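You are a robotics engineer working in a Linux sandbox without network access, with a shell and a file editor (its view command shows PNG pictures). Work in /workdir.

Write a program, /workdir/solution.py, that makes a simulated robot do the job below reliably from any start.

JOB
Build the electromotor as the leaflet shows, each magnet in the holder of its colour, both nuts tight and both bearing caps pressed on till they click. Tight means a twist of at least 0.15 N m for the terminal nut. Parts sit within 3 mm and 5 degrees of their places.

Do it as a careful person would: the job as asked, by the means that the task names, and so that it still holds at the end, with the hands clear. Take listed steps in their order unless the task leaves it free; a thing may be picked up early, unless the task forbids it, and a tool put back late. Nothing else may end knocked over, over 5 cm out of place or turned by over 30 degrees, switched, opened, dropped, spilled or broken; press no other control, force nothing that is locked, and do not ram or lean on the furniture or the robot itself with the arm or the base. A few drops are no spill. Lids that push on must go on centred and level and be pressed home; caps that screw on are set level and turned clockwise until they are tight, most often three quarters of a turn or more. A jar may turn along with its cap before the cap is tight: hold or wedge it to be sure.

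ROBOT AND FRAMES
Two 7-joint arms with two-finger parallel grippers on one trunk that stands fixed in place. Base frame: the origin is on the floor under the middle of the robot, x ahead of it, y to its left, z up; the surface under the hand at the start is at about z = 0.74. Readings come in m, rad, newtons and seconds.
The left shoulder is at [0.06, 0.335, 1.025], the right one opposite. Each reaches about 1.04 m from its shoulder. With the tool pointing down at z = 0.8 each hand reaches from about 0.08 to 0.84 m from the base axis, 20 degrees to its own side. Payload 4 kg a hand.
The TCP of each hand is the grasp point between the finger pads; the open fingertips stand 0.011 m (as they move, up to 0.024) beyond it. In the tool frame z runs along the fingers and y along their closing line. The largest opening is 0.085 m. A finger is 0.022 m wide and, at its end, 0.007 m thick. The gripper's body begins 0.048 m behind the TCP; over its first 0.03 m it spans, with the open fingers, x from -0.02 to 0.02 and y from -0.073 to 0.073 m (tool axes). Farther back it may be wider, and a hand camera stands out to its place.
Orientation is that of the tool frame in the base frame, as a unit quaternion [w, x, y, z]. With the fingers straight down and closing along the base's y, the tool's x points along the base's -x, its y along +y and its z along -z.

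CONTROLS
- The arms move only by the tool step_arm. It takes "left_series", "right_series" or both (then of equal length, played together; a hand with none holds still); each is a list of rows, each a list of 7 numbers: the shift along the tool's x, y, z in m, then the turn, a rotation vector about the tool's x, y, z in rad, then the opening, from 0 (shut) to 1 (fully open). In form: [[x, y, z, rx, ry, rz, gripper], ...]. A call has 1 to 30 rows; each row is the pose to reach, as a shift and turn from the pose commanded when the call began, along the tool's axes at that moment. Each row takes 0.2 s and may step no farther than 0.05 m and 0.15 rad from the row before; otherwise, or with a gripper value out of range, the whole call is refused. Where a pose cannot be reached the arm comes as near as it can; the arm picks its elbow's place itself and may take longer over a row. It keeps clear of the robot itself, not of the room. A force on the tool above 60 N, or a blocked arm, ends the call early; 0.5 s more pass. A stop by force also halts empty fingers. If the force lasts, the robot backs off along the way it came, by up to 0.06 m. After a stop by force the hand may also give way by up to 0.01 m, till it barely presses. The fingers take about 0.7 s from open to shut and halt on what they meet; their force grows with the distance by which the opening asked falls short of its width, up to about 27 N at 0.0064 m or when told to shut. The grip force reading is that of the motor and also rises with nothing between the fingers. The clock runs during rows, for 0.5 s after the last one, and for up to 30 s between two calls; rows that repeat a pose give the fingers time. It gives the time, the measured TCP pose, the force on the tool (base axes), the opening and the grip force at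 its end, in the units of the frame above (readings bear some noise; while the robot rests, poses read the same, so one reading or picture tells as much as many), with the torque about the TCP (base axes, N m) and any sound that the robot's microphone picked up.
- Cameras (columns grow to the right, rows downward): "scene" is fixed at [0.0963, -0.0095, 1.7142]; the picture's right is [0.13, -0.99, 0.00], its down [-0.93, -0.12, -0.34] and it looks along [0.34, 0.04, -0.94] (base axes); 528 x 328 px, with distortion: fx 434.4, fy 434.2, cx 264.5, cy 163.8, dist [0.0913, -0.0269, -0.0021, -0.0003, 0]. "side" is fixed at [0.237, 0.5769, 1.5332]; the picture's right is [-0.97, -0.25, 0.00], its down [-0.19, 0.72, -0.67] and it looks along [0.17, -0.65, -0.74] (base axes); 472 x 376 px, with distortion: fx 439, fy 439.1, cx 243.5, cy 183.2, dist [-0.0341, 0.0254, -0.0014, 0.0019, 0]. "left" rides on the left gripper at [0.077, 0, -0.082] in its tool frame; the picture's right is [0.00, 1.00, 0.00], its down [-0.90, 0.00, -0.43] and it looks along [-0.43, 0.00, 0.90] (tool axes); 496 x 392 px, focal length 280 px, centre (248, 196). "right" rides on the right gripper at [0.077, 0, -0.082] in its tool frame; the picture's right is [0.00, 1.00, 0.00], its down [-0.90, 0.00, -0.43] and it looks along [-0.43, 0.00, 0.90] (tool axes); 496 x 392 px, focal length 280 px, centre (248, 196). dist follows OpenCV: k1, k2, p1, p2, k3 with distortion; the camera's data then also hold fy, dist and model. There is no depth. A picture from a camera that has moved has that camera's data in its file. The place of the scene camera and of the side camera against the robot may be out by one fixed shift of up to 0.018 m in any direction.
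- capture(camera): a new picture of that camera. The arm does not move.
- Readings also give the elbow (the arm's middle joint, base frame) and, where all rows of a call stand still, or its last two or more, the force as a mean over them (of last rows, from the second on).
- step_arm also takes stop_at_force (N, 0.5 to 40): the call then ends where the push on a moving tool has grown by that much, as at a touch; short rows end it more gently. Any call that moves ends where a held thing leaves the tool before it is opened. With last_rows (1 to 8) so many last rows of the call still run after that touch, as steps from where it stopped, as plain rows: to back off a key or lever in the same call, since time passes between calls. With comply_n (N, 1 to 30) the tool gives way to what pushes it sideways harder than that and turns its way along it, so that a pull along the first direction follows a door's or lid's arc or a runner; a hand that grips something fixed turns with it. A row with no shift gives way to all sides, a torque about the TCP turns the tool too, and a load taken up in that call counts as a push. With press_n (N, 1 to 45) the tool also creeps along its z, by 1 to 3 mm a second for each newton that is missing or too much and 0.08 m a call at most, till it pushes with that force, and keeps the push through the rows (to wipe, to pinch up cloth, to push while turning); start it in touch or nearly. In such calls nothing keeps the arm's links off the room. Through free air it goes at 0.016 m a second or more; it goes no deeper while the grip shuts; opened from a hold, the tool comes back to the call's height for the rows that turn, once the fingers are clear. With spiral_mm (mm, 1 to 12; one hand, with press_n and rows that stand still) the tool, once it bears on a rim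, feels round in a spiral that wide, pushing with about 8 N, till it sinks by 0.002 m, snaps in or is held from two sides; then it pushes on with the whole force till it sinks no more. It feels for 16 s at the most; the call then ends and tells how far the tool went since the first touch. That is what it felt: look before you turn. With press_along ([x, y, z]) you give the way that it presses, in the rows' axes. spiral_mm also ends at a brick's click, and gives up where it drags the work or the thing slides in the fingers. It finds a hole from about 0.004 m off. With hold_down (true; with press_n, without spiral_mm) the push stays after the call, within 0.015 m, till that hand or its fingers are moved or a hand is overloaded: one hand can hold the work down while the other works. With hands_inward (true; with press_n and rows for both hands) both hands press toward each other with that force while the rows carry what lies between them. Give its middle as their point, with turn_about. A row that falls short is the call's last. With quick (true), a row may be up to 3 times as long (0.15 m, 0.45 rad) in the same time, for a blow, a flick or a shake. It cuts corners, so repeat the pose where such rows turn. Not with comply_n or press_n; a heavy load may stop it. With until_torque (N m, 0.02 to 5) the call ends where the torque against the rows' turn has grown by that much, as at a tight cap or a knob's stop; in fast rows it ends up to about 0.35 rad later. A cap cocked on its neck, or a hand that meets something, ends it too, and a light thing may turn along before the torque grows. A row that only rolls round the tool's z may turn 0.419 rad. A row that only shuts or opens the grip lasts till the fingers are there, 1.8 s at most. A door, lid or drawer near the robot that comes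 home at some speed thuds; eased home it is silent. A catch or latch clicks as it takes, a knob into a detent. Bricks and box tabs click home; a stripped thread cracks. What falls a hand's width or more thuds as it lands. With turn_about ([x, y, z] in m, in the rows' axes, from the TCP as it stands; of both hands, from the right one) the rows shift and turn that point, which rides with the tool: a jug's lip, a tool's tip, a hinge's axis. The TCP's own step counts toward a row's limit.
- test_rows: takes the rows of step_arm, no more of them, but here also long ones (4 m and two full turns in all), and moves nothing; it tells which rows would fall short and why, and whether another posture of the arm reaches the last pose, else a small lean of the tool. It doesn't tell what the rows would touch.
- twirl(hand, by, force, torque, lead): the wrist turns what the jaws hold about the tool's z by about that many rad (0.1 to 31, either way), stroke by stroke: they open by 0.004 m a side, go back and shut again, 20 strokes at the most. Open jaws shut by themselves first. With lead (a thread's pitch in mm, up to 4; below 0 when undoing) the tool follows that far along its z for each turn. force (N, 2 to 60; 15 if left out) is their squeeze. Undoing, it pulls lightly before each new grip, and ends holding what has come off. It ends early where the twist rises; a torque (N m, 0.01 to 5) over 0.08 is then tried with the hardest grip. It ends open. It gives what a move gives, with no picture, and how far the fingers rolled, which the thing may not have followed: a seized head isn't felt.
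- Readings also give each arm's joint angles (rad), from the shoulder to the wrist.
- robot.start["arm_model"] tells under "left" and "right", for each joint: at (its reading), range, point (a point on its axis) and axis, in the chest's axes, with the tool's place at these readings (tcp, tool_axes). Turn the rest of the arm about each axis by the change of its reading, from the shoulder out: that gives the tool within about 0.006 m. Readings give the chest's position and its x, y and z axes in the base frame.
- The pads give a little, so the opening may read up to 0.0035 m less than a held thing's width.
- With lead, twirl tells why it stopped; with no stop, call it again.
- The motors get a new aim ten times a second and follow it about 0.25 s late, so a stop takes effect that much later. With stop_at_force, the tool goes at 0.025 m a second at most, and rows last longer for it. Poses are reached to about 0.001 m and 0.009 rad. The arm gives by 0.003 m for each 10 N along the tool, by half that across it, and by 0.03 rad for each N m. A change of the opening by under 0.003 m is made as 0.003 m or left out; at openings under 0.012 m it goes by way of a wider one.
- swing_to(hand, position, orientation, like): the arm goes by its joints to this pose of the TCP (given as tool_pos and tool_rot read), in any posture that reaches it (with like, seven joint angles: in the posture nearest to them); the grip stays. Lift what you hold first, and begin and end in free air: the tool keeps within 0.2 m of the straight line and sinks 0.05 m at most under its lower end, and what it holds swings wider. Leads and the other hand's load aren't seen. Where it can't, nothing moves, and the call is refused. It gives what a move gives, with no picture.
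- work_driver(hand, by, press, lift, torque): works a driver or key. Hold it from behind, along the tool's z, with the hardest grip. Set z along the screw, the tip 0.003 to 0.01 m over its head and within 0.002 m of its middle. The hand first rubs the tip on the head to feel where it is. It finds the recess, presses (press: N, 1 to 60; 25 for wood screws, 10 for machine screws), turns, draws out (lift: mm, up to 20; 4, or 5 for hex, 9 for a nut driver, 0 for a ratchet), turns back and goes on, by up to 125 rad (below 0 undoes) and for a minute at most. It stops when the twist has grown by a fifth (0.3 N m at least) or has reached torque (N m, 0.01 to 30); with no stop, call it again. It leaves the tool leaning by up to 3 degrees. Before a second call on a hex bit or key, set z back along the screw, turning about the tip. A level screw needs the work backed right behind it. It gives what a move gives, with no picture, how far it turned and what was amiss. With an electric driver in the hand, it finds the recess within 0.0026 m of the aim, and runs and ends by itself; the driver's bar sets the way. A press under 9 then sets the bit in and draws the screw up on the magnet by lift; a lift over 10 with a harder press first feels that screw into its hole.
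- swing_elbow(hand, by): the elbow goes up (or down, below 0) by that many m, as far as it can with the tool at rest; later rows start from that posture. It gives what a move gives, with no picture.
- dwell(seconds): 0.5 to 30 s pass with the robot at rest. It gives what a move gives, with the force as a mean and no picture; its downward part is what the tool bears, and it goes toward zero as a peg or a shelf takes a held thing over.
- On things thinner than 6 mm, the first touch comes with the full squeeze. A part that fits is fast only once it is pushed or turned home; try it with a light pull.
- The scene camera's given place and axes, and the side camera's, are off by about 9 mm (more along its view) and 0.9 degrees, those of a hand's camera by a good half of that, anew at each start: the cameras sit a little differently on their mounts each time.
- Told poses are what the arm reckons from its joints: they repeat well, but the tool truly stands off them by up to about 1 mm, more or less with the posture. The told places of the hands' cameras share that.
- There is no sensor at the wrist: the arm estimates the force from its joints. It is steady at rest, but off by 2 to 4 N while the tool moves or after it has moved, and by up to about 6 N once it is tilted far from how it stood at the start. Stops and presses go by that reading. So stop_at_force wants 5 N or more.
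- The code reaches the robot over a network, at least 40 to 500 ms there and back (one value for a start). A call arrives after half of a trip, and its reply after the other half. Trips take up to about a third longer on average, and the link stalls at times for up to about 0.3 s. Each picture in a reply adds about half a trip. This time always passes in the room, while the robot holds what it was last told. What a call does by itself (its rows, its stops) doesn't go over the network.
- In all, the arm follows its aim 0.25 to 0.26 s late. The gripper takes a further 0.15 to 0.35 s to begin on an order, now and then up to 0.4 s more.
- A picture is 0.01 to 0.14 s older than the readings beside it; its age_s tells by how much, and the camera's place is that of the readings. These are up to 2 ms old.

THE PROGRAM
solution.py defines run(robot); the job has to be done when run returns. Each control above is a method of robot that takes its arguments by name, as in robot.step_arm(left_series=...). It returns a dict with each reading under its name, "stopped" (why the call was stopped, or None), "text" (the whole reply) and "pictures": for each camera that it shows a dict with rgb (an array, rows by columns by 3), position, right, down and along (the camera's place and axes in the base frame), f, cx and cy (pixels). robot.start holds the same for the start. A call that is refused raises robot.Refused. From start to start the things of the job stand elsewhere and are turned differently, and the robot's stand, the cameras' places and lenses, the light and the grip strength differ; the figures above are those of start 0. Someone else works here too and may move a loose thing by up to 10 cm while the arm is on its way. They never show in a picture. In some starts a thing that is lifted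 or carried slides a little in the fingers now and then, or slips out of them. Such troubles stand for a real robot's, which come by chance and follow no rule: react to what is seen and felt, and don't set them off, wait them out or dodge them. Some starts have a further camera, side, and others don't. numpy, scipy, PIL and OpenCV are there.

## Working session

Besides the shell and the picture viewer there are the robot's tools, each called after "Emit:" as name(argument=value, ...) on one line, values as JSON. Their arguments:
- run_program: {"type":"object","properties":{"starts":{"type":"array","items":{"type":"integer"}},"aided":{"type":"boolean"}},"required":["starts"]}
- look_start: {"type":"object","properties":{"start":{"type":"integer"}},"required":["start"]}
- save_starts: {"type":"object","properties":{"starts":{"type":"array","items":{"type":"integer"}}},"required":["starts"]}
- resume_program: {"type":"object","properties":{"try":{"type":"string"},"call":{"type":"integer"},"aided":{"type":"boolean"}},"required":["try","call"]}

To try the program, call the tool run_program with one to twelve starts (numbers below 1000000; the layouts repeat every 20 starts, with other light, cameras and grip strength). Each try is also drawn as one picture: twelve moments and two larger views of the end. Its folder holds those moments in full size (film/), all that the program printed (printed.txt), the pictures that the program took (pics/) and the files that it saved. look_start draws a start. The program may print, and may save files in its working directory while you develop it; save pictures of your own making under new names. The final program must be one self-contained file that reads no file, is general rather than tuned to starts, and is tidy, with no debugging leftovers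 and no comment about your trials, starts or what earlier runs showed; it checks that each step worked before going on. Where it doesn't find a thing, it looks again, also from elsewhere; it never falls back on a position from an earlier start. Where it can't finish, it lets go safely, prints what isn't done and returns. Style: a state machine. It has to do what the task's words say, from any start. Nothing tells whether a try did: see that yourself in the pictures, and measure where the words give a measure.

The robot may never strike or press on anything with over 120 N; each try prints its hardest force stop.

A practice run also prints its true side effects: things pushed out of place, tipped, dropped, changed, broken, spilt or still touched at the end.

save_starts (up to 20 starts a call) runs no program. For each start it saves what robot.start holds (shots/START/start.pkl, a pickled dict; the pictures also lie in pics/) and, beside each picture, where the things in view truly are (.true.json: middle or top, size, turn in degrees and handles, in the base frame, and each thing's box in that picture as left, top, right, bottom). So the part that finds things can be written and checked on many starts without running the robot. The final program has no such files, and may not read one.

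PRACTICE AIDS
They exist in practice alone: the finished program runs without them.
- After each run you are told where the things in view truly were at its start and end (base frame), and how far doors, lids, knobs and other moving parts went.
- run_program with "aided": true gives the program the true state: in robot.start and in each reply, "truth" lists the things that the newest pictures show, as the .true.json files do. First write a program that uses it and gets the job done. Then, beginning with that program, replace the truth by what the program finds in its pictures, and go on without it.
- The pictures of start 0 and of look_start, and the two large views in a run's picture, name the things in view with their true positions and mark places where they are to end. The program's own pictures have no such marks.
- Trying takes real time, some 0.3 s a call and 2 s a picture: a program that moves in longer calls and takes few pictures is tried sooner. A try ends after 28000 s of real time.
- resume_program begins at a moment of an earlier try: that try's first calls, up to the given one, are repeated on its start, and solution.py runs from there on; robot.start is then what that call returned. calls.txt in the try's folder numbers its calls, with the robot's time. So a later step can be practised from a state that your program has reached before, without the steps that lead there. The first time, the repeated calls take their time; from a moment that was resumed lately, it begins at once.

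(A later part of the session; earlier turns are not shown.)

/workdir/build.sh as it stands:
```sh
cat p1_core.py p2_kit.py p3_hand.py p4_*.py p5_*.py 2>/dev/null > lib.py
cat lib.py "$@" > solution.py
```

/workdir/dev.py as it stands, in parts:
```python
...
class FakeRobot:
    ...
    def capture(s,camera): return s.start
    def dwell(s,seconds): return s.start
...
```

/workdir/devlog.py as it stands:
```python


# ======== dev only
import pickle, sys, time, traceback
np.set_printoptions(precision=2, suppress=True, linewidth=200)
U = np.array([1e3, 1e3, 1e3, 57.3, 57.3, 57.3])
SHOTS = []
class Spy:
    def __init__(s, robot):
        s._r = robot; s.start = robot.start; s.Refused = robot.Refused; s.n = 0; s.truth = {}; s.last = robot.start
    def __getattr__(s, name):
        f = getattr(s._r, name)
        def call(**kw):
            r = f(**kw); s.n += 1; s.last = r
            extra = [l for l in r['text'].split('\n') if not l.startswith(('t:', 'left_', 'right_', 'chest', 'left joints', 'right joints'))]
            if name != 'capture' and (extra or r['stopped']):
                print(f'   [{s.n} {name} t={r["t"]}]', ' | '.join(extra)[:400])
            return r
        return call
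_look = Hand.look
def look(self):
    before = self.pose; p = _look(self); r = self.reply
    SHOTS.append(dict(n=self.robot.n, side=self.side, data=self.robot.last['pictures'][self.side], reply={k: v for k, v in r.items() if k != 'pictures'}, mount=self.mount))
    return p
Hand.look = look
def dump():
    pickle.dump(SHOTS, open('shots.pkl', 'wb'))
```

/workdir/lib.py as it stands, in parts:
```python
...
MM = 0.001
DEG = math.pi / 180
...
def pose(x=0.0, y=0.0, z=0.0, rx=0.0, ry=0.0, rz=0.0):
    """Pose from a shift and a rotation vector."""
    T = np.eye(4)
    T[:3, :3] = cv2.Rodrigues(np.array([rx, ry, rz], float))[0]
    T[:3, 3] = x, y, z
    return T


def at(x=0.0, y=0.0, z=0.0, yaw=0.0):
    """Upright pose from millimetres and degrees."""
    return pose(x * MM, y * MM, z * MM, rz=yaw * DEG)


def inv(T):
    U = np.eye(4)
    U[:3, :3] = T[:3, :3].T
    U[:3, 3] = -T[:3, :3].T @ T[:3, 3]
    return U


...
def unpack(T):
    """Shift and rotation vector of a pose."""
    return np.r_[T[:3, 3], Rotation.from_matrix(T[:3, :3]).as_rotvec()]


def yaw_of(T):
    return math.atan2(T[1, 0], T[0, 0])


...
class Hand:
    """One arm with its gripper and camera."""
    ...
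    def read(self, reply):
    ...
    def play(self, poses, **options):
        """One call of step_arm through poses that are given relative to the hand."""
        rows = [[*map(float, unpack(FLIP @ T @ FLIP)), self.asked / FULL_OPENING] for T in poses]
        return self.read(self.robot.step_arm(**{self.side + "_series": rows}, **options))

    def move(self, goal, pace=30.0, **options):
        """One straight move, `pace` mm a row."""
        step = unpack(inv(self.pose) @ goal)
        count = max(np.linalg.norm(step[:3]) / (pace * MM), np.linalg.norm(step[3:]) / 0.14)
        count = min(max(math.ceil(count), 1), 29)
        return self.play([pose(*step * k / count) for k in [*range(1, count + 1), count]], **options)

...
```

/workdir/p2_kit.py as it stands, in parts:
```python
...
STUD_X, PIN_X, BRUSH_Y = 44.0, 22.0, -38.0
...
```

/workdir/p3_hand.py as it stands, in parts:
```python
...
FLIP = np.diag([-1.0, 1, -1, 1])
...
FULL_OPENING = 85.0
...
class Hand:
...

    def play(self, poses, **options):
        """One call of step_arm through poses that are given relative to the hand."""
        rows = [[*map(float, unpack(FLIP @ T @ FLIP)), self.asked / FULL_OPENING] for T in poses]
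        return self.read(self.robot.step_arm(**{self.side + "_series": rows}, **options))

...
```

View /workdir/v/a.png

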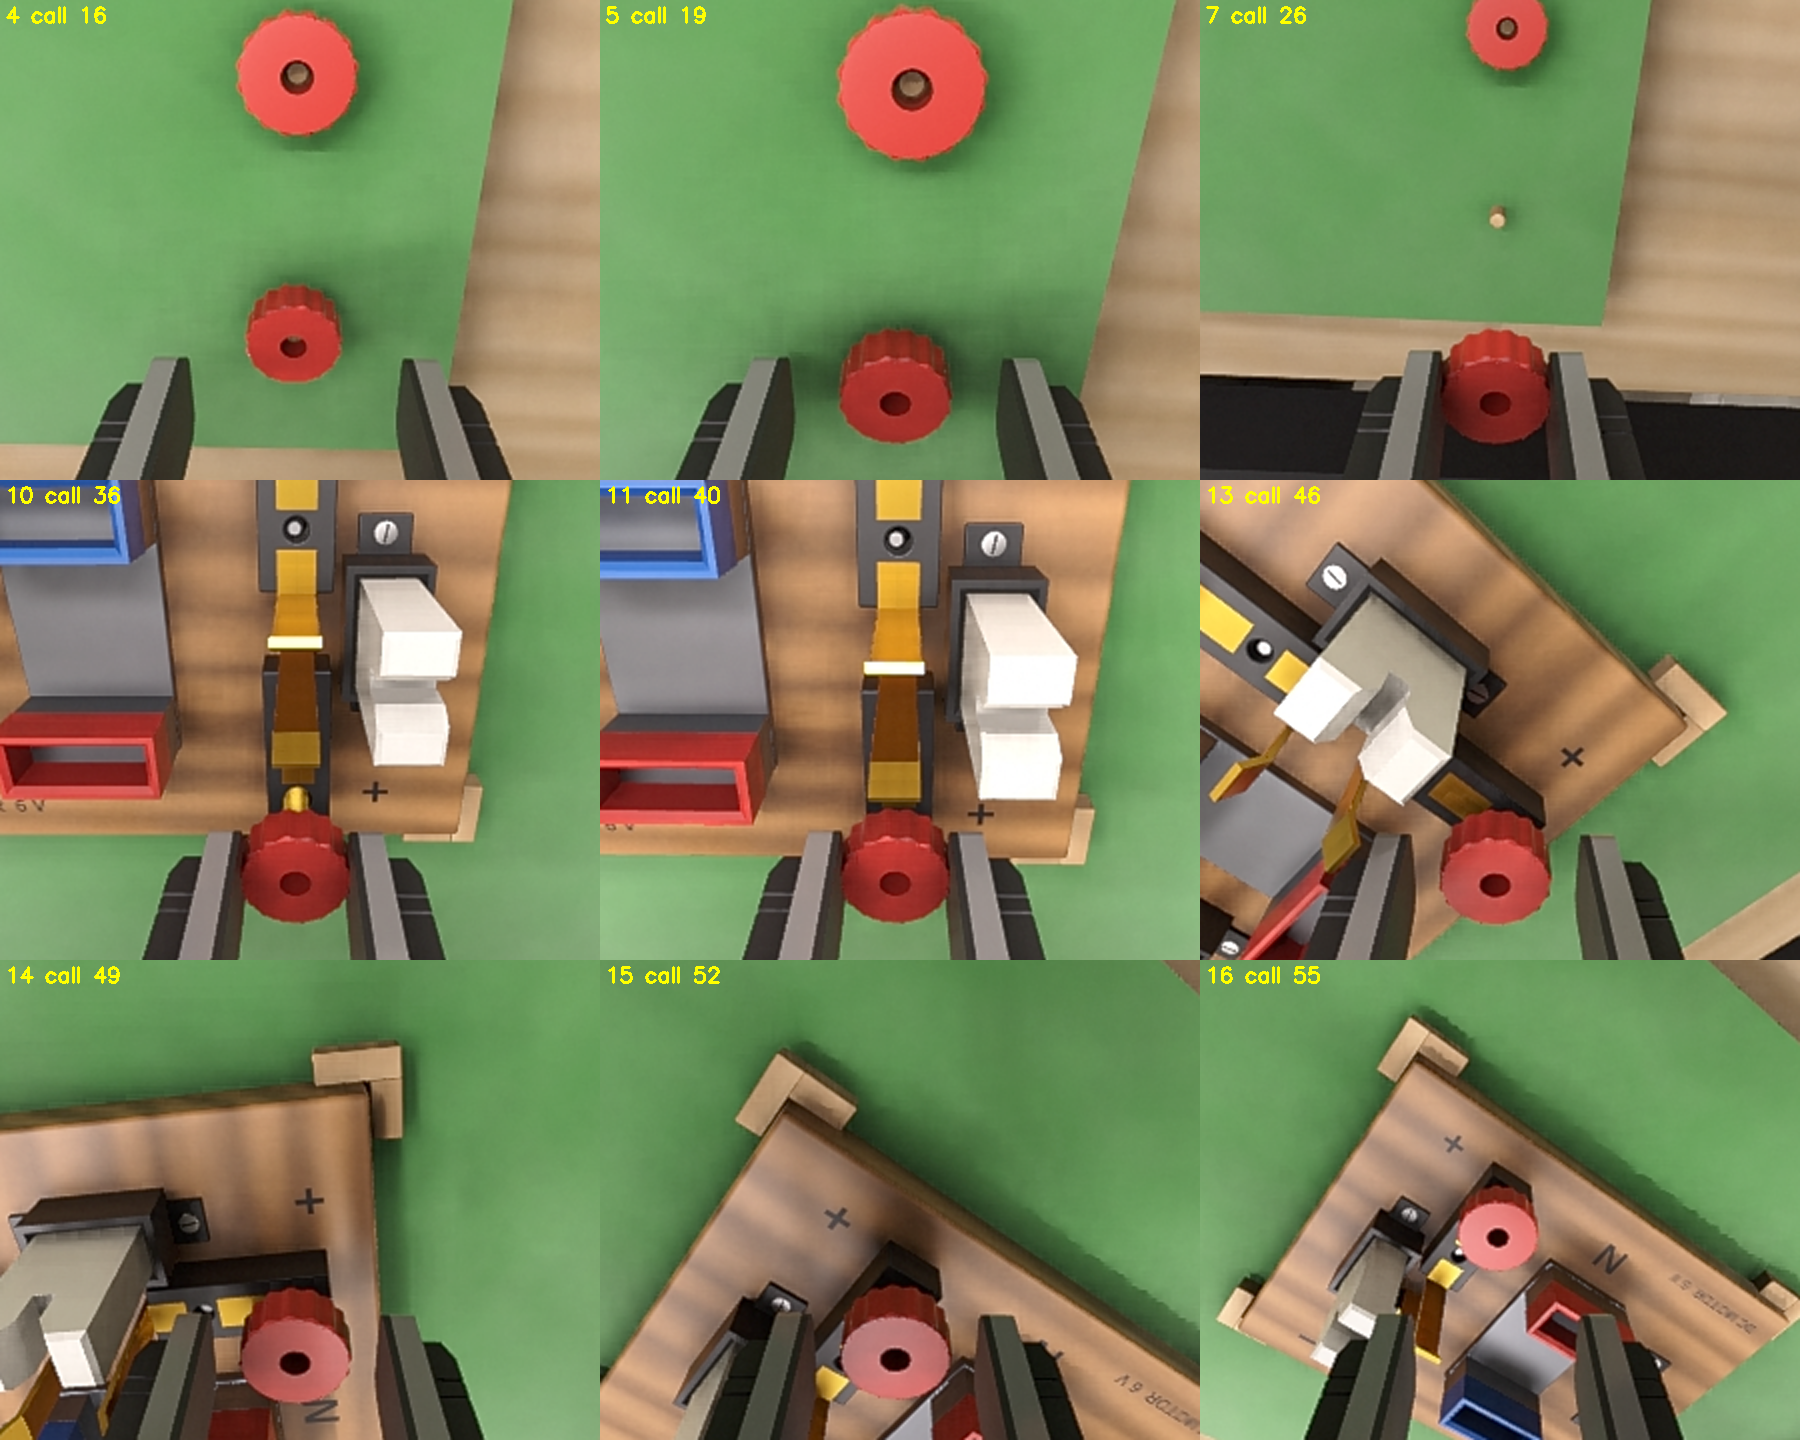

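```bash
cd /workdir && cat > e5.py <<'EOF'
def main(robot):
    L,R=Hand(robot,'left'),Hand(robot,'right')
    R.mount=pose(-0.0837, 0.00077, 0.07309, 1.95971, 1.97393, 0.44576); BR=pose(0.42023, 0.03526, 0.76598, 0.00161, -0.00078, 0.00796)
    R.asked=0
    seat=BR@at(-44,BRUSH_Y,28)
    z=(inv(seat)@R.pose)[2,3]/MM; print('z',z)
    def turn(a,b,z0,z1,step,**o):
        n=math.ceil(abs(a-b)/step); back=inv(R.pose)
        return R.play([back@seat@at(0,0,z0+(z1-z0)*k/n,a+(b-a)*k/n) for k in range(1,n+1)],**o)
    def rep(tag): print(tag,unpack(inv(seat@at(yaw=180))@R.pose)*U,'F',R.force,'M',R.reply['right_moment'],'o',R.opening,R.reply['right_grip_force'],'t',R.reply['t'],'call',robot.n)
    a=180; total=0
    for k in range(30):
        r=turn(a,118,z,z-(a-118)/360,15,until_torque=0.1); rep('fwd'); now=yaw_of(inv(seat)@R.pose)/DEG%360; total+=a-now; z-=(a-now)/360
        if r['stopped']: break
        R.asked=30; back=inv(R.pose); n=4
        R.play([np.eye(4)]+[back@seat@at(0,0,z,118+92*j/n) for j in range(1,n+1)]); a=210
        R.asked=20; R.play([np.eye(4)]); rep('  shut')
    print('total',total/360)
    R.read(robot.dwell(seconds=1)); rep('dwell'); R.look()
EOF
sh build.sh devlog.py e_common.py e5.py; grep -n "" runs/006_start0/calls.txt | sed -n '198,208p'
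```

```text
198:198 293.7 s dwell
199:199 294.1 s capture
200:200 295.6 s step_arm
201:201 297.5 s step_arm
202:202 298.9 s dwell
203:203 299.3 s capture
204:204 302.0 s step_arm
205:205 303.4 s dwell
206:206 303.8 s capture
207:207 324.4 s twirl
208:208 325.7 s dwell
```

Emit:
resume_program(try="006_start0", call=204, aided=true)

```text
start 0: the program ran to its end; ended at 308 s after 4 calls; force stops 0; side effects: dcm nut is still touched; picture: runs/007_start0/film.png
truly, at the start (base frame, m): bearing post middle [0.34, 0.27, 0.789], turned -90.0 degrees; bearing post middle [0.34, 0.205, 0.789], turned -90.0 degrees; wound armature middle [0.51, -0.173, 0.787], turned 0.0 degrees; red magnet block middle [0.49, 0.275, 0.785], turned -90.0 degrees; blue magnet block middle [0.49, 0.2, 0.785], turned -90.0 degrees; brush holder middle [0.394, -0.115, 0.79], turned -90.0 degrees; brush holder middle [0.394, -0.17, 0.79], turned -90.0 degrees; bearing cap middle [0.41, 0.27, 0.772], turned -90.0 degrees; bearing cap middle [0.41, 0.205, 0.772], turned -90.0 degrees; terminal nut middle [0.33, -0.23, 0.772], turned -90.0 degrees; terminal nut middle [0.395, -0.23, 0.772], turned -90.0 degrees; electromotor leaflet middle [0.727, -0.065, 0.873], turned -97.0 degrees; motor base middle [0.42, 0.035, 0.786], turned -90.0 degrees; electromotor board middle [0.425, 0.025, 0.765], turned -90.0 degrees
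truly, at the end (base frame, m): bearing post middle [0.42, 0.09, 0.805], turned -89.0 degrees; bearing post middle [0.42, -0.022, 0.805], turned -90.0 degrees; wound armature middle [0.51, -0.173, 0.787], turned 0.0 degrees; red magnet block middle [0.49, 0.275, 0.785], turned -90.0 degrees; blue magnet block middle [0.49, 0.2, 0.785], turned -90.0 degrees; brush holder middle [0.39, -0.003, 0.806], turned -89.0 degrees; brush holder middle [0.451, -0.003, 0.806], turned 90.0 degrees; bearing cap middle [0.41, 0.27, 0.772], turned -90.0 degrees; bearing cap middle [0.41, 0.205, 0.772], turned -90.0 degrees; terminal nut middle [0.376, -0.003, 0.806], turned -120.0 degrees; terminal nut middle [0.395, -0.23, 0.772], turned -90.0 degrees; motor base middle [0.42, 0.036, 0.786], turned -90.0 degrees; electromotor board middle [0.425, 0.025, 0.765], turned -90.0 degrees; electromotor leaflet middle [0.727, -0.065, 0.873], turned -97.0 degrees
z 36.315752166342975
   [1 step_arm t=303.7] stopped in row 3 (right hand): the torque grew by the amount asked; the commanded pose is now the measured one
fwd [  0.38  -0.3   36.32  -0.25  -0.02 -28.34] F [-1.7 -1.6  1.1] M [0.42, -0.22, 0.04] o 23.5 27.1 t 303.7 call 1
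total 0.07870557418806522
dwell [  0.38  -0.3   36.32  -0.25  -0.02 -28.34] F [-1.6 -1.7  0.5] M [0.42, -0.21, 0.05] o 23.5 26.7 t 305.6 call 2
```

```bash
cd /workdir && cat runs/007_start0/printed.txt | cut -c1-220
```

```text
z 36.315752166342975
   [1 step_arm t=303.7] stopped in row 3 (right hand): the torque grew by the amount asked; the commanded pose is now the measured one
fwd [  0.38  -0.3   36.32  -0.25  -0.02 -28.34] F [-1.7 -1.6  1.1] M [0.42, -0.22, 0.04] o 23.5 27.1 t 303.7 call 1
total 0.07870557418806522
dwell [  0.38  -0.3   36.32  -0.25  -0.02 -28.34] F [-1.6 -1.7  0.5] M [0.42, -0.21, 0.05] o 23.5 26.7 t 305.6 call 2
```

```bash
cd /workdir && sed -i 's/15,until_torque=0.1)/12,until_torque=0.2)/' e5.py && sh build.sh devlog.py e_common.py e5.py
```

```text
(no output)
```

Emit:
resume_program(try="006_start0", call=204, aided=true)

```text
start 0: the program ran to its end; ended at 355 s after 22 calls; force stops 0; side effects: dcm nut is still touched; picture: runs/008_start0/film.png
truly, at the start (base frame, m): bearing post middle [0.34, 0.27, 0.789], turned -90.0 degrees; bearing post middle [0.34, 0.205, 0.789], turned -90.0 degrees; wound armature middle [0.51, -0.173, 0.787], turned 0.0 degrees; red magnet block middle [0.49, 0.275, 0.785], turned -90.0 degrees; blue magnet block middle [0.49, 0.2, 0.785], turned -90.0 degrees; brush holder middle [0.394, -0.115, 0.79], turned -90.0 degrees; brush holder middle [0.394, -0.17, 0.79], turned -90.0 degrees; bearing cap middle [0.41, 0.27, 0.772], turned -90.0 degrees; bearing cap middle [0.41, 0.205, 0.772], turned -90.0 degrees; terminal nut middle [0.33, -0.23, 0.772], turned -90.0 degrees; terminal nut middle [0.395, -0.23, 0.772], turned -90.0 degrees; electromotor leaflet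 middle [0.727, -0.065, 0.873], turned -97.0 degrees; motor base middle [0.42, 0.035, 0.786], turned -90.0 degrees; electromotor board middle [0.425, 0.025, 0.765], turned -90.0 degrees
truly, at the end (base frame, m): bearing post middle [0.42, 0.09, 0.805], turned -90.0 degrees; bearing post middle [0.42, -0.023, 0.805], turned -90.0 degrees; wound armature middle [0.51, -0.173, 0.787], turned 0.0 degrees; red magnet block middle [0.49, 0.275, 0.785], turned -90.0 degrees; blue magnet block middle [0.49, 0.2, 0.785], turned -90.0 degrees; brush holder middle [0.39, -0.004, 0.806], turned -89.0 degrees; brush holder middle [0.451, -0.004, 0.806], turned 90.0 degrees; bearing cap middle [0.41, 0.27, 0.772], turned -90.0 degrees; bearing cap middle [0.41, 0.205, 0.772], turned -90.0 degrees; terminal nut middle [0.376, -0.003, 0.804], turned 13.0 degrees; terminal nut middle [0.395, -0.23, 0.772], turned -90.0 degrees; motor base middle [0.42, 0.035, 0.786], turned -90.0 degrees; electromotor board middle [0.425, 0.025, 0.765], turned -90.0 degrees; electromotor leaflet middle [0.727, -0.065, 0.873], turned -97.0 degrees
0.2, -0.43, -0.04] o 23.5 17.9 t 308.9 call 3
fwd [ -0.01   0.71  34.42  -0.01  -0.23 -61.96] F [-2.1  0.2 -4. ] M [0.06, -0.26, 0.0] o 23.5 18.4 t 311.4 call 4
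  shut [ 0.08 -0.2  37.62  0.19  0.05 29.82] F [-2.3 -0.9 -0.6] M [0.21, -0.23, -0.13] o 23.2 16.0 t 316.3 call 6
fwd [  0.19   0.3   37.32  -0.01   0.13 -62.05] F [-1.6 -0.7  4.2] M [-0.07, 0.06, 0.04] o 23.2 16.0 t 320.0 call 7
  shut [-0.61  0.02 33.72 -0.15 -0.07 30.04] F [-0.3  0.   0.6] M [-0.02, -0.08, -0.07] o 23.2 18.2 t 325.1 call 9
fwd [  0.09  -0.09  34.12   0.11   0.01 -62.05] F [-2.2 -1.3 -2.7] M [0.14, -0.3, -0.13] o 23.2 18.2 t 327.6 call 10
  shut [-0.02 -0.69 36.91 -0.15  0.4  30.04] F [-0.6 -0.6 -1.3] M [-0.01, -0.09, 0.08] o 23.2 16.9 t 332.4 call 12
fwd [  0.08   0.11  36.52   0.11  -0.11 -61.8 ] F [-1.7 -0.4  4.8] M [-0.14, -0.04, -0.04] o 23.2 17.2 t 334.9 call 13
  shut [ 0.49  0.21 33.22  0.08 -0.18 29.81] F [-2.  -0.7  1.2] M [0.06, -0.19, -0.05] o 22.9 18.4 t 339.8 call 15
fwd [  0.09   0.01  33.82   0.11  -0.11 -61.9 ] F [-0.3 -1.2 -2.9] M [0.19, 0.07, -0.16] o 22.9 17.5 t 342.3 call 16
  shut [-0.21  0.31 36.52 -0.04  0.05 29.93] F [-2.6 -1.6 -0.1] M [0.26, -0.34, -0.05] o 22.9 18.2 t 346.8 call 18
fwd [ -0.11   0.31  36.32  -0.01   0.25 -62.05] F [-0.3 -3.2  4.9] M [0.1, 0.15, -0.06] o 22.9 17.7 t 349.3 call 19
  shut [-0.41 -0.18 32.52 -0.15  0.16 30.04] F [-2.6 -0.3  0.1] M [0.06, -0.33, -0.13] o 22.9 17.8 t 354.1 call 21
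Traceback (most recent call last):
  File "solution.py", line 607, in run
    try: main(Spy(robot))
         ~~~~^^^^^^^^^^^^
  File "solution.py", line 622, in main
    r=turn(a,118,z,z-(a-118)/360,12,until_torque=0.2); rep('fwd'); now=yaw_of(inv(seat)@R.pose)/DEG%360; total+=a-now; z-=(a-now)/360
  File "solution.py", line 618, in turn
    return R.play([back@seat@at(0,0,z0+(z1-z0)*k/n,a+(b-a)*k/n) for k in range(1,n+1)],**o)
           ~~~~~~^^^^^^^^^^^^^^^^^^^^^^^^^^^^^^^^^^^^^^^^^^^^^^^^^^^^^^^^^^^^^^^^^^^^^^^^^^
  File "solution.py", line 403, in play
    return self.read(self.robot.step_arm(**{self.side + "_series": rows}, **options))
                     ~~~~~~~~~~~~~~~~~~~^^^^^^^^^^^^^^^^^^^^^^^^^^^^^^^^^^^^^^^^^^^^
  File "solution.py", line 535, in call
    r = f(**kw); s.n += 1; s.last = r
Refused: row 1 steps farther than a row can; nothing moved
```

```bash
cd /workdir && cat runs/008_start0/printed.txt | cut -c1-220
```

```text
z 36.315752166342975
fwd [  0.38  -0.4   36.22  -0.25   0.13 -62.05] F [-1.3 -0.7  4.4] M [-0.04, 0.07, 0.1] o 23.5 27.1 t 304.5 call 1
  shut [-0.22 -0.29 34.72 -0.04 -0.18 30.04] F [-2.2 -0.5 -1.1] M [0.2, -0.43, -0.04] o 23.5 17.9 t 308.9 call 3
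fwd [ -0.01   0.71  34.42  -0.01  -0.23 -61.96] F [-2.1  0.2 -4. ] M [0.06, -0.26, 0.0] o 23.5 18.4 t 311.4 call 4
  shut [ 0.08 -0.2  37.62  0.19  0.05 29.82] F [-2.3 -0.9 -0.6] M [0.21, -0.23, -0.13] o 23.2 16.0 t 316.3 call 6
fwd [  0.19   0.3   37.32  -0.01   0.13 -62.05] F [-1.6 -0.7  4.2] M [-0.07, 0.06, 0.04] o 23.2 16.0 t 320.0 call 7
  shut [-0.61  0.02 33.72 -0.15 -0.07 30.04] F [-0.3  0.   0.6] M [-0.02, -0.08, -0.07] o 23.2 18.2 t 325.1 call 9
fwd [  0.09  -0.09  34.12   0.11   0.01 -62.05] F [-2.2 -1.3 -2.7] M [0.14, -0.3, -0.13] o 23.2 18.2 t 327.6 call 10
  shut [-0.02 -0.69 36.91 -0.15  0.4  30.04] F [-0.6 -0.6 -1.3] M [-0.01, -0.09, 0.08] o 23.2 16.9 t 332.4 call 12
fwd [  0.08   0.11  36.52   0.11  -0.11 -61.8 ] F [-1.7 -0.4  4.8] M [-0.14, -0.04, -0.04] o 23.2 17.2 t 334.9 call 13
  shut [ 0.49  0.21 33.22  0.08 -0.18 29.81] F [-2.  -0.7  1.2] M [0.06, -0.19, -0.05] o 22.9 18.4 t 339.8 call 15
fwd [  0.09   0.01  33.82   0.11  -0.11 -61.9 ] F [-0.3 -1.2 -2.9] M [0.19, 0.07, -0.16] o 22.9 17.5 t 342.3 call 16
  shut [-0.21  0.31 36.52 -0.04  0.05 29.93] F [-2.6 -1.6 -0.1] M [0.26, -0.34, -0.05] o 22.9 18.2 t 346.8 call 18
fwd [ -0.11   0.31  36.32  -0.01   0.25 -62.05] F [-0.3 -3.2  4.9] M [0.1, 0.15, -0.06] o 22.9 17.7 t 349.3 call 19
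  shut [-0.41 -0.18 32.52 -0.15  0.16 30.04] F [-2.6 -0.3  0.1] M [0.06, -0.33, -0.13] o 22.9 17.8 t 354.1 call 21
Traceback (most recent call last):
  File "solution.py", line 607, in run
    try: main(Spy(robot))
         ~~~~^^^^^^^^^^^^
  File "solution.py", line 622, in main
    r=turn(a,118,z,z-(a-118)/360,12,until_torque=0.2); rep('fwd'); now=yaw_of(inv(seat)@R.pose)/DEG%360; total+=a-now; z-=(a-now)/360
  File "solution.py", line 618, in turn
    return R.play([back@seat@at(0,0,z0+(z1-z0)*k/n,a+(b-a)*k/n) for k in range(1,n+1)],**o)
           ~~~~~~^^^^^^^^^^^^^^^^^^^^^^^^^^^^^^^^^^^^^^^^^^^^^^^^^^^^^^^^^^^^^^^^^^^^^^^^^^
  File "solution.py", line 403, in play
    return self.read(self.robot.step_arm(**{self.side + "_series": rows}, **options))
                     ~~~~~~~~~~~~~~~~~~~^^^^^^^^^^^^^^^^^^^^^^^^^^^^^^^^^^^^^^^^^^^^
  File "solution.py", line 535, in call
    r = f(**kw); s.n += 1; s.last = r
Refused: row 1 steps farther than a row can; nothing moved
```

```bash
cd /workdir && python3 - <<'EOF'
s=open('p3_hand.py').read()
s=s.replace('''    def play(self, poses, **options):
        """One call of step_arm through poses that are given relative to the hand."""
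        rows = [[*map(float, unpack(FLIP @ T @ FLIP)), self.asked / FULL_OPENING] for T in poses]
''','''    def play(self, poses, openings=None, **options):
        """One call of step_arm through poses that are given relative to the hand."""
        openings = openings or [self.asked] * len(poses)
        self.asked = openings[-1]
        rows = [[*map(float, unpack(FLIP @ T @ FLIP)), opening / FULL_OPENING] for T, opening in zip(poses, openings)]
''')
open('p3_hand.py','w').write(s)
EOF
cat > e5.py <<'EOF'
def main(robot):
    L,R=Hand(robot,'left'),Hand(robot,'right')
    R.mount=pose(-0.0837, 0.00077, 0.07309, 1.95971, 1.97393, 0.44576); BR=pose(0.42023, 0.03526, 0.76598, 0.00161, -0.00078, 0.00796)
    R.asked=0
    seat=BR@at(-44,BRUSH_Y,28)
    def rep(tag): print(tag,unpack(inv(seat@at(yaw=180))@R.pose)*U,'F',R.force,'M',R.reply['right_moment'],'o',R.opening,R.reply['right_grip_force'],'t',R.reply['t'],'call',robot.n)
    a=180; total=0
    R.play([at(z=0.7)])
    for k in range(30):
        n=5; d=a-118
        r=R.play([at(0,0,-d/360*j/n,-d*j/n) for j in range(1,n+1)],until_torque=0.22); rep('fwd'); now=yaw_of(inv(seat)@R.pose)/DEG%360; total+=a-now
        if r['stopped']: break
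        R.play([at()]+[at(yaw=23*j) for j in (1,2,3,4,4)],[28.5]*5+[19]); a=210
    print('total',total/360)
    R.read(robot.dwell(seconds=1)); rep('dwell'); R.look()
EOF
sh build.sh devlog.py e_common.py e5.py
```

```text
(no output)
```

Emit:
resume_program(try="006_start0", call=204, aided=true)

```text
start 0: the program ran to its end; ended at 474 s after 61 calls; force stops 0; side effects: dcm nut is still touched; picture: runs/009_start0/film.png
truly, at the start (base frame, m): bearing post middle [0.34, 0.27, 0.789], turned -90.0 degrees; bearing post middle [0.34, 0.205, 0.789], turned -90.0 degrees; wound armature middle [0.51, -0.173, 0.787], turned 0.0 degrees; red magnet block middle [0.49, 0.275, 0.785], turned -90.0 degrees; blue magnet block middle [0.49, 0.2, 0.785], turned -90.0 degrees; brush holder middle [0.394, -0.115, 0.79], turned -90.0 degrees; brush holder middle [0.394, -0.17, 0.79], turned -90.0 degrees; bearing cap middle [0.41, 0.27, 0.772], turned -90.0 degrees; bearing cap middle [0.41, 0.205, 0.772], turned -90.0 degrees; terminal nut middle [0.33, -0.23, 0.772], turned -90.0 degrees; terminal nut middle [0.395, -0.23, 0.772], turned -90.0 degrees; electromotor leaflet middle [0.727, -0.065, 0.873], turned -97.0 degrees; motor base middle [0.42, 0.035, 0.786], turned -90.0 degrees; electromotor board middle [0.425, 0.025, 0.765], turned -90.0 degrees
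truly, at the end (base frame, m): bearing post middle [0.421, 0.09, 0.805], turned -90.0 degrees; bearing post middle [0.42, -0.023, 0.805], turned -90.0 degrees; wound armature middle [0.51, -0.173, 0.787], turned 0.0 degrees; red magnet block middle [0.49, 0.275, 0.785], turned -90.0 degrees; blue magnet block middle [0.49, 0.2, 0.785], turned -90.0 degrees; brush holder middle [0.39, -0.003, 0.806], turned -90.0 degrees; brush holder middle [0.451, -0.004, 0.806], turned 89.0 degrees; bearing cap middle [0.41, 0.27, 0.772], turned -90.0 degrees; bearing cap middle [0.41, 0.205, 0.772], turned -90.0 degrees; terminal nut middle [0.376, -0.003, 0.8], turned -116.0 degrees; motor base middle [0.42, 0.035, 0.786], turned -90.0 degrees; electromotor board middle [0.425, 0.025, 0.765], turned -90.0 degrees; electromotor leaflet middle [0.727, -0.065, 0.873], turned -97.0 degrees
5   32.52  -0.74  -0.23 -62.72] F [-1.2 -2.2  1.5] M [0.19, -0.11, 0.03] o 22.9 17.5 t 363.8 call 22
fwd [  1.38  -0.4   32.32  -0.38  -0.23 -62.72] F [-4.1 -1.1  0.3] M [0.05, -0.31, -0.09] o 22.9 17.7 t 369.3 call 24
fwd [  0.99   0.21  31.82  -0.86  -0.35 -62.31] F [-0.6 -0.8  0.3] M [0.08, 0.02, -0.05] o 22.9 17.4 t 375.6 call 26
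fwd [  0.98  -0.69  31.52  -0.62  -0.11 -62.72] F [-1.3 -3.5  0.3] M [0.42, -0.08, -0.12] o 22.9 17.3 t 380.9 call 28
fwd [  0.09  -0.09  31.22  -0.5   -0.35 -62.56] F [-3.5 -0.5  0.8] M [0.07, -0.13, -0.04] o 22.9 16.8 t 387.3 call 30
fwd [  0.69   0.61  30.82  -0.38  -0.23 -62.98] F [ 0.3 -2.   0. ] M [-0.03, -0.02, -0.09] o 22.9 17.4 t 393.3 call 32
fwd [  0.89   0.01  30.82  -0.38  -0.23 -62.98] F [-1.8 -4.3 -1.1] M [0.43, -0.16, -0.04] o 22.9 17.7 t 399.0 call 34
fwd [  0.79   0.01  30.32  -0.38  -0.23 -62.88] F [-0.6 -1.8 -1. ] M [0.08, -0.22, -0.16] o 22.9 17.5 t 404.5 call 36
fwd [  0.99   0.11  30.02  -0.62  -0.35 -62.88] F [-0.4 -2.5 -1.1] M [0.16, -0.24, -0.05] o 22.9 17.4 t 410.2 call 38
fwd [  1.19  -0.39  29.72  -0.5   -0.23 -62.88] F [-1.9 -1.7  0.5] M [0.15, -0.07, -0.08] o 22.9 16.2 t 416.2 call 40
fwd [  0.69   0.11  29.62  -0.5   -0.35 -62.72] F [-2.9 -1.7  0.8] M [0.27, -0.38, -0.09] o 22.9 17.5 t 421.7 call 42
fwd [  0.79  -0.39  28.82  -0.5   -0.23 -62.72] F [-2.2 -4.1  3.4] M [0.14, -0.26, -0.07] o 22.9 17.4 t 427.2 call 44
fwd [  0.99  -0.29  28.62  -0.38  -0.35 -62.72] F [-2.7 -2.2 -0.7] M [0.21, -0.25, -0.12] o 22.9 18.1 t 432.6 call 46
fwd [  0.79  -0.39  28.12  -0.5   -0.11 -62.88] F [ 0.5 -2.1  0.2] M [0.32, 0.0, -0.01] o 22.9 17.7 t 438.4 call 48
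fwd [  0.69  -0.39  28.62  -0.62  -0.35 -62.62] F [-1.7 -0.7 -0.5] M [0.19, -0.33, -0.2] o 23.2 14.5 t 444.9 call 50
fwd [  0.68  -0.69  28.42  -0.37   0.01 -62.56] F [-1.1 -1.2  0.5] M [0.19, -0.06, 0.08] o 23.2 16.1 t 451.4 call 52
fwd [  0.59  -0.38  28.22  -0.62  -0.35 -62.72] F [-2.5 -1.9  0.8] M [-0.15, -0.12, 0.04] o 23.2 15.4 t 458.0 call 54
fwd [  0.89  -0.29  27.92  -0.62  -0.23 -62.47] F [-3.6 -1.4  2.9] M [0.17, -0.26, -0.09] o 23.2 15.5 t 464.2 call 56
   [58 step_arm t=469.8] stopped in row 3 (right hand): the torque grew by the amount asked; the commanded pose is now the measured one
fwd [  0.49  -0.28  27.52  -0.48  -0.37 -16.09] F [-0.2  0.  -0.2] M [0.05, 0.09, -0.08] o 23.2 15.3 t 469.8 call 58
total 7.256719965758777
dwell [  0.49  -0.28  27.52  -0.48  -0.26 -15.97] F [ 0.6 -0.4  0. ] M [-0.02, 0.15, -0.02] o 23.2 15.0 t 471.7 call 59
```

```bash
cd /workdir && head -12 runs/009_start0/printed.txt | cut -c1-220
```

```text
fwd [  0.38  -0.2   36.12  -0.74  -0.11 -62.72] F [-2.  -1.7  4.9] M [0.26, -0.23, -0.08] o 23.5 26.7 t 305.4 call 2
fwd [  0.78  -0.8   35.12  -0.62  -0.35 -62.88] F [-0.2  0.5  1.3] M [0.05, 0.06, 0.0] o 23.5 17.2 t 310.9 call 4
fwd [  1.08  -0.5   34.72  -0.74  -0.11 -62.98] F [ 1.7 -0.9 -0.6] M [0.12, 0.16, 0.06] o 23.2 17.8 t 316.3 call 6
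fwd [  0.88  -0.3   34.52  -0.74  -0.11 -62.72] F [0.2 0.3 2.5] M [0.01, 0.04, -0.06] o 23.2 17.4 t 322.2 call 8
fwd [  0.99  -0.1   34.02  -0.5   -0.23 -62.72] F [-2.5 -1.8 -0.3] M [0.24, -0.27, -0.07] o 22.9 17.6 t 327.7 call 10
fwd [  0.79   0.11  33.82  -0.38  -0.23 -62.88] F [-0.9 -1.6 -0.6] M [-0.12, -0.23, -0.13] o 22.9 15.6 t 333.7 call 12
fwd [  0.99  -0.1   33.62  -0.62  -0.23 -62.47] F [-2.8 -2.2 -0.3] M [0.24, -0.08, 0.01] o 22.9 17.9 t 340.4 call 14
fwd [  1.28  -0.5   33.32  -0.5   -0.23 -62.62] F [-4.3 -2.1  0.4] M [0.42, -0.19, -0.13] o 22.9 15.7 t 346.4 call 16
fwd [  0.78  -0.59  32.92  -0.74  -0.23 -62.72] F [ 0.7 -3.6 -0.2] M [0.42, 0.13, -0.03] o 22.9 17.1 t 352.5 call 18
fwd [  0.88  -0.29  32.92  -0.62  -0.11 -62.72] F [ 0.3 -0.9 -0.5] M [0.09, 0.11, 0.01] o 22.9 17.5 t 358.2 call 20
fwd [  1.18  -0.5   32.52  -0.74  -0.23 -62.72] F [-1.2 -2.2  1.5] M [0.19, -0.11, 0.03] o 22.9 17.5 t 363.8 call 22
fwd [  1.38  -0.4   32.32  -0.38  -0.23 -62.72] F [-4.1 -1.1  0.3] M [0.05, -0.31, -0.09] o 22.9 17.7 t 369.3 call 24
```

```bash
cd /workdir && cat > e6.py <<'EOF'
def main(robot):
    L,R=Hand(robot,'left'),Hand(robot,'right')
    R.mount=pose(-0.0837, 0.00077, 0.07309, 1.95971, 1.97393, 0.44576); BR=pose(0.42023, 0.03526, 0.76598, 0.00161, -0.00078, 0.00796)
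    seat=BR@at(-44,BRUSH_Y,28)
    def rep(tag): print(tag,unpack(inv(seat@at(yaw=180))@R.pose)*U,'F',R.force,'M',R.reply['right_moment'],'o',R.opening,R.reply['right_grip_force'],'t',R.reply['t'],'call',robot.n)
    R.asked=0; R.play([at()]); rep('shut')
    for k in range(22):
        R.play([at(yaw=-2)]*2); rep('step')
    R.asked=30; R.play([at()]); rep('open'); R.look()
EOF
sh build.sh devlog.py e_common.py e6.py; tail -5 runs/009_start0/calls.txt
```

```text
261 467.9 s step_arm
262 469.8 s step_arm
263 471.7 s dwell
264 473.1 s dwell
265 473.5 s capture
```

Emit:
resume_program(try="009_start0", call=262, aided=true)

```text
start 0: the program ran to its end; ended at 504 s after 26 calls; force stops 0; side effects: none; picture: runs/010_start0/film.png
truly, at the start (base frame, m): bearing post middle [0.34, 0.27, 0.789], turned -90.0 degrees; bearing post middle [0.34, 0.205, 0.789], turned -90.0 degrees; wound armature middle [0.51, -0.173, 0.787], turned 0.0 degrees; red magnet block middle [0.49, 0.275, 0.785], turned -90.0 degrees; blue magnet block middle [0.49, 0.2, 0.785], turned -90.0 degrees; brush holder middle [0.394, -0.115, 0.79], turned -90.0 degrees; brush holder middle [0.394, -0.17, 0.79], turned -90.0 degrees; bearing cap middle [0.41, 0.27, 0.772], turned -90.0 degrees; bearing cap middle [0.41, 0.205, 0.772], turned -90.0 degrees; terminal nut middle [0.33, -0.23, 0.772], turned -90.0 degrees; terminal nut middle [0.395, -0.23, 0.772], turned -90.0 degrees; electromotor leaflet middle [0.727, -0.065, 0.873], turned -97.0 degrees; motor base middle [0.42, 0.035, 0.786], turned -90.0 degrees; electromotor board middle [0.425, 0.025, 0.765], turned -90.0 degrees
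truly, at the end (base frame, m): bearing post middle [0.421, 0.09, 0.805], turned -90.0 degrees; bearing post middle [0.42, -0.023, 0.805], turned -90.0 degrees; wound armature middle [0.51, -0.173, 0.787], turned 0.0 degrees; red magnet block middle [0.49, 0.275, 0.785], turned -90.0 degrees; blue magnet block middle [0.49, 0.2, 0.785], turned -90.0 degrees; brush holder middle [0.39, -0.003, 0.806], turned -90.0 degrees; brush holder middle [0.45, -0.004, 0.806], turned 89.0 degrees; bearing cap middle [0.41, 0.27, 0.772], turned -90.0 degrees; bearing cap middle [0.41, 0.205, 0.772], turned -90.0 degrees; terminal nut middle [0.376, -0.003, 0.8], turned -123.0 degrees; motor base middle [0.42, 0.035, 0.786], turned -90.0 degrees; electromotor board middle [0.425, 0.025, 0.765], turned -90.0 degrees; electromotor leaflet middle [0.727, -0.065, 0.873], turned -97.0 degrees
 0.23] o 23.2 26.5 t 474.0 call 3
step [  0.19   0.02  27.52  -0.59  -0.37 -21.44] F [-0.4 -1.8  2.1] M [0.19, 0.16, 0.09] o 23.2 26.1 t 475.3 call 4
step [  0.39  -0.08  27.52  -0.59  -0.25 -23.41] F [ 0.  -2.6  1.3] M [0.41, 0.01, 0.14] o 23.2 26.7 t 476.6 call 5
step [  0.29  -0.08  27.52  -0.48  -0.25 -25.64] F [-0.9 -1.1  0. ] M [0.13, -0.16, 0.19] o 23.5 26.7 t 477.9 call 6
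step [  0.19  -0.08  27.52  -0.48  -0.25 -27.42] F [ 0.3 -0.8  1.5] M [0.07, 0.14, 0.17] o 23.5 26.9 t 479.2 call 7
step [  0.29   0.02  27.42  -0.71  -0.36 -29.64] F [-0.7 -0.8 -1.9] M [0.12, -0.19, 0.2] o 23.5 26.6 t 480.5 call 8
step [  0.39  -0.08  27.42  -0.71  -0.48 -31.42] F [-0.9 -0.8 -0.3] M [0.19, -0.17, 0.08] o 23.5 26.6 t 481.8 call 9
step [  0.29   0.02  27.42  -0.71  -0.48 -33.81] F [-0.8 -1.3 -1.6] M [0.23, -0.18, 0.26] o 23.5 26.7 t 483.1 call 10
step [  0.29   0.12  27.42  -0.6   -0.36 -35.73] F [-2.  -0.6 -1.8] M [0.16, -0.2, -0.04] o 23.5 27.4 t 484.4 call 11
step [  0.49   0.02  27.42  -0.6   -0.24 -37.65] F [-1.3 -2.9 -1.2] M [0.44, 0.08, -0.05] o 23.2 26.8 t 485.7 call 12
step [  0.49   0.02  27.42  -0.6   -0.24 -39.97] F [-1.3 -3.5 -0.2] M [0.45, -0.09, 0.07] o 23.2 26.3 t 487.0 call 13
step [  0.29   0.12  27.42  -0.6   -0.24 -41.57] F [-0.6 -1.7 -0.1] M [0.23, -0.06, -0.02] o 23.2 26.5 t 488.3 call 14
step [  0.29   0.12  27.52  -0.48  -0.59 -43.64] F [ 0.  -2.  -0.3] M [0.25, -0.17, 0.03] o 23.2 25.5 t 489.6 call 15
step [  0.49  -0.08  27.52  -0.49  -0.59 -45.89] F [-2.  -2.9  1.2] M [0.41, -0.34, 0.04] o 22.9 26.1 t 490.9 call 16
step [  0.39  -0.08  27.52  -0.49  -0.59 -47.74] F [-1.  -3.   2.1] M [0.35, 0.04, 0.2] o 22.9 25.9 t 492.2 call 17
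step [  0.49  -0.08  27.52  -0.37  -0.59 -49.49] F [-1.1 -1.3  1.1] M [0.21, -0.13, 0.23] o 22.9 26.2 t 493.5 call 18
step [  0.49  -0.18  27.52  -0.37  -0.59 -51.49] F [ 0.3 -0.6  0.5] M [0.05, 0.13, 0.23] o 23.2 25.6 t 494.8 call 19
step [  0.29   0.02  27.42  -0.25  -0.59 -53.44] F [-2.2 -1.8  1.4] M [0.22, -0.26, 0.21] o 23.2 26.4 t 496.1 call 20
step [  0.29   0.02  27.42  -0.25  -0.71 -55.74] F [-2.2 -1.8 -0.6] M [0.28, -0.04, 0.15] o 23.2 26.6 t 497.3 call 21
step [  0.29   0.02  27.42  -0.25  -0.71 -57.59] F [-1.3 -1.4 -0.1] M [0.22, -0.31, 0.22] o 23.5 26.5 t 498.6 call 22
step [  0.39   0.02  27.42  -0.26  -0.83 -59.79] F [-1.3 -0.3 -0.4] M [0.11, -0.21, 0.15] o 23.5 26.6 t 499.9 call 23
open [  0.39   0.02  27.42  -0.26  -0.71 -59.89] F [-1.1 -0.1 -0.5] M [0.04, -0.04, -0.05] o 30.4 0.1 t 501.4 call 24
```

```bash
cd /workdir && cat > e6.py <<'EOF'
def main(robot):
    L,R=Hand(robot,'left'),Hand(robot,'right')
    R.mount=pose(-0.0837, 0.00077, 0.07309, 1.95971, 1.97393, 0.44576); BR=pose(0.42023, 0.03526, 0.76598, 0.00161, -0.00078, 0.00796)
    seat=BR@at(-44,BRUSH_Y,28)
    def rep(tag): print(tag,unpack(inv(seat@at(yaw=180))@R.pose)*U,'F',R.force,'M',R.reply['right_moment'],'o',R.opening,R.reply['right_grip_force'],'t',R.reply['t'],'call',robot.n)
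    for tq in (0.16,0.2,0.25,0.3,0.4):
        R.asked=29; R.play([at()]); R.move(seat@at(0,0,28,200)); rep('back')
        r=R.read(robot.twirl(hand='right',by=1.0,lead=0.8,torque=tq,force=25)); rep(f'twirl {tq}'); R.asked=R.opening
        p=robot.capture(camera='right'); print([(t['centre'],t['yaw']) for t in p['truth'] if 'nut' in t['name']])
    print(r['text']); print(r.keys())
EOF
sh build.sh devlog.py e_common.py e6.py
```

```text
(no output)
```

Emit:
resume_program(try="009_start0", call=262, aided=true)

```text
start 0: the program ran to its end; ended at 544 s after 20 calls; force stops 0; side effects: none; picture: runs/011_start0/film.png
truly, at the start (base frame, m): bearing post middle [0.34, 0.27, 0.789], turned -90.0 degrees; bearing post middle [0.34, 0.205, 0.789], turned -90.0 degrees; wound armature middle [0.51, -0.173, 0.787], turned 0.0 degrees; red magnet block middle [0.49, 0.275, 0.785], turned -90.0 degrees; blue magnet block middle [0.49, 0.2, 0.785], turned -90.0 degrees; brush holder middle [0.394, -0.115, 0.79], turned -90.0 degrees; brush holder middle [0.394, -0.17, 0.79], turned -90.0 degrees; bearing cap middle [0.41, 0.27, 0.772], turned -90.0 degrees; bearing cap middle [0.41, 0.205, 0.772], turned -90.0 degrees; terminal nut middle [0.33, -0.23, 0.772], turned -90.0 degrees; terminal nut middle [0.395, -0.23, 0.772], turned -90.0 degrees; electromotor leaflet middle [0.727, -0.065, 0.873], turned -97.0 degrees; motor base middle [0.42, 0.035, 0.786], turned -90.0 degrees; electromotor board middle [0.425, 0.025, 0.765], turned -90.0 degrees
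truly, at the end (base frame, m): bearing post middle [0.42, 0.09, 0.805], turned -90.0 degrees; bearing post middle [0.419, -0.023, 0.805], turned -90.0 degrees; wound armature middle [0.51, -0.173, 0.787], turned 0.0 degrees; red magnet block middle [0.49, 0.275, 0.785], turned -90.0 degrees; blue magnet block middle [0.49, 0.2, 0.785], turned -90.0 degrees; brush holder middle [0.39, -0.003, 0.806], turned -90.0 degrees; brush holder middle [0.45, -0.004, 0.806], turned 89.0 degrees; bearing cap middle [0.41, 0.27, 0.772], turned -90.0 degrees; bearing cap middle [0.41, 0.205, 0.772], turned -90.0 degrees; terminal nut middle [0.376, -0.003, 0.8], turned -121.0 degrees; motor base middle [0.42, 0.035, 0.786], turned -90.0 degrees; electromotor board middle [0.425, 0.025, 0.765], turned -90.0 degrees; electromotor leaflet middle [0.727, -0.065, 0.873], turned -97.0 degrees

[([0.376, -0.003, 0.8], -118.0), ([0.395, -0.23, 0.772], -90.0)]
back [ 0.19 -0.38 28.72 -0.15 -0.06 20.28] F [-0.9 -0.6 -2.2] M [0.15, -0.12, 0.03] o 29.3 0.0 t 504.7 call 10
   [11 twirl t=516.6] fingers rolled: 0.035 | strokes: 2 | stopped: the twist at the wrist rose to the torque asked for
twirl 0.25 [-0.11 -0.48 28.61 -0.03 -0.06 15.53] F [-1.3 -1.9  0.6] M [0.24, -0.12, -0.15] o 35.1 0.2 t 516.6 call 11
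[([0.376, -0.003, 0.8], -118.0), ([0.395, -0.23, 0.772], -90.0)]
back [-0.21 -0.18 28.02 -0.03 -0.06 20.17] F [-2.  -0.4 -0.1] M [0.04, -0.38, 0.02] o 29.3 0.1 t 520.0 call 14
   [15 twirl t=532.0] fingers rolled: 0.035 | strokes: 2 | stopped: the twist at the wrist rose to the torque asked for
twirl 0.3 [-0.01 -0.48 28.21 -0.03 -0.17 11.72] F [ 0.6 -0.9 -1.6] M [0.24, 0.06, 0.0] o 35.1 0.1 t 532.0 call 15
[([0.376, -0.003, 0.8], -120.0), ([0.395, -0.23, 0.772], -90.0)]
back [-0.61  0.23 28.02 -0.03 -0.18 19.83] F [-1.9 -1.4  1.5] M [0.1, -0.24, -0.06] o 29.3 0.0 t 535.6 call 18
   [19 twirl t=543.5] fingers rolled: 0.995 | strokes: 1
twirl 0.4 [  0.09   0.12  28.12  -0.25   0.22 -36.93] F [ 0.3 -0.7 -1.6] M [0.15, 0.03, -0.19] o 35.7 0.0 t 543.5 call 19
[([0.376, -0.003, 0.8], -121.0), ([0.395, -0.23, 0.772], -90.0)]
t: 543.5
left_tool_pos: [0.4005, 0.2944, 0.986]
left_tool_rot: [-0.002, 1.0, -0.002, 0.003]
left_force: [0.0, -0.3, 0.1]
left_mean force: [0.07, -0.26, -0.04]
left_moment: [0.01, 0.01, 0.05]
left_opening: 0.0853
left_grip_force: 0.1
left_joint angles: [0.422, 0.147, 0.367, 1.913, -0.056, 1.087, -0.03]
left_elbow: [0.121, 0.3091, 1.4413]
right_tool_pos: [0.3764, -0.0033, 0.822]
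right_tool_rot: [-0.003, 0.95, -0.313, 0.002]
right_force: [0.3, -0.7, -1.6]
right_mean force: [-0.09, -0.74, -1.41]
right_moment: [0.15, 0.03, -0.19]
right_opening: 0.0357
right_grip_force: 0.0
right_joint angles: [1.021, 0.632, 0.328, 1.806, -0.284, 0.742, -1.178]
right_elbow: [0.1961, -0.1191, 1.363]
chest position: [0.0002, -0.0001, 1.0248]
chest axes: [[1.0, 0.0, 0.0], [0.0, 1.0, 0.0], [0.0, 0.0, 1.0]]
fingers rolled: 0.995
strokes: 1
dict_keys(['stopped', 'text', 't', 'left_tool_pos', 'left_tool_rot', 'left_force', 'left_mean force', 'left_moment', 'left_opening', 'left_grip_force', 'left_joint angles', 'left_elbow', 'right_tool_pos', 'right_tool_rot', 'right_force', 'right_mean force', 'right_moment', 'right_opening', 'right_grip_force', 'right_joint angles', 'right_elbow', 'chest position', 'chest axes', 'fingers rolled', 'strokes', 'truth', 'pictures'])
```

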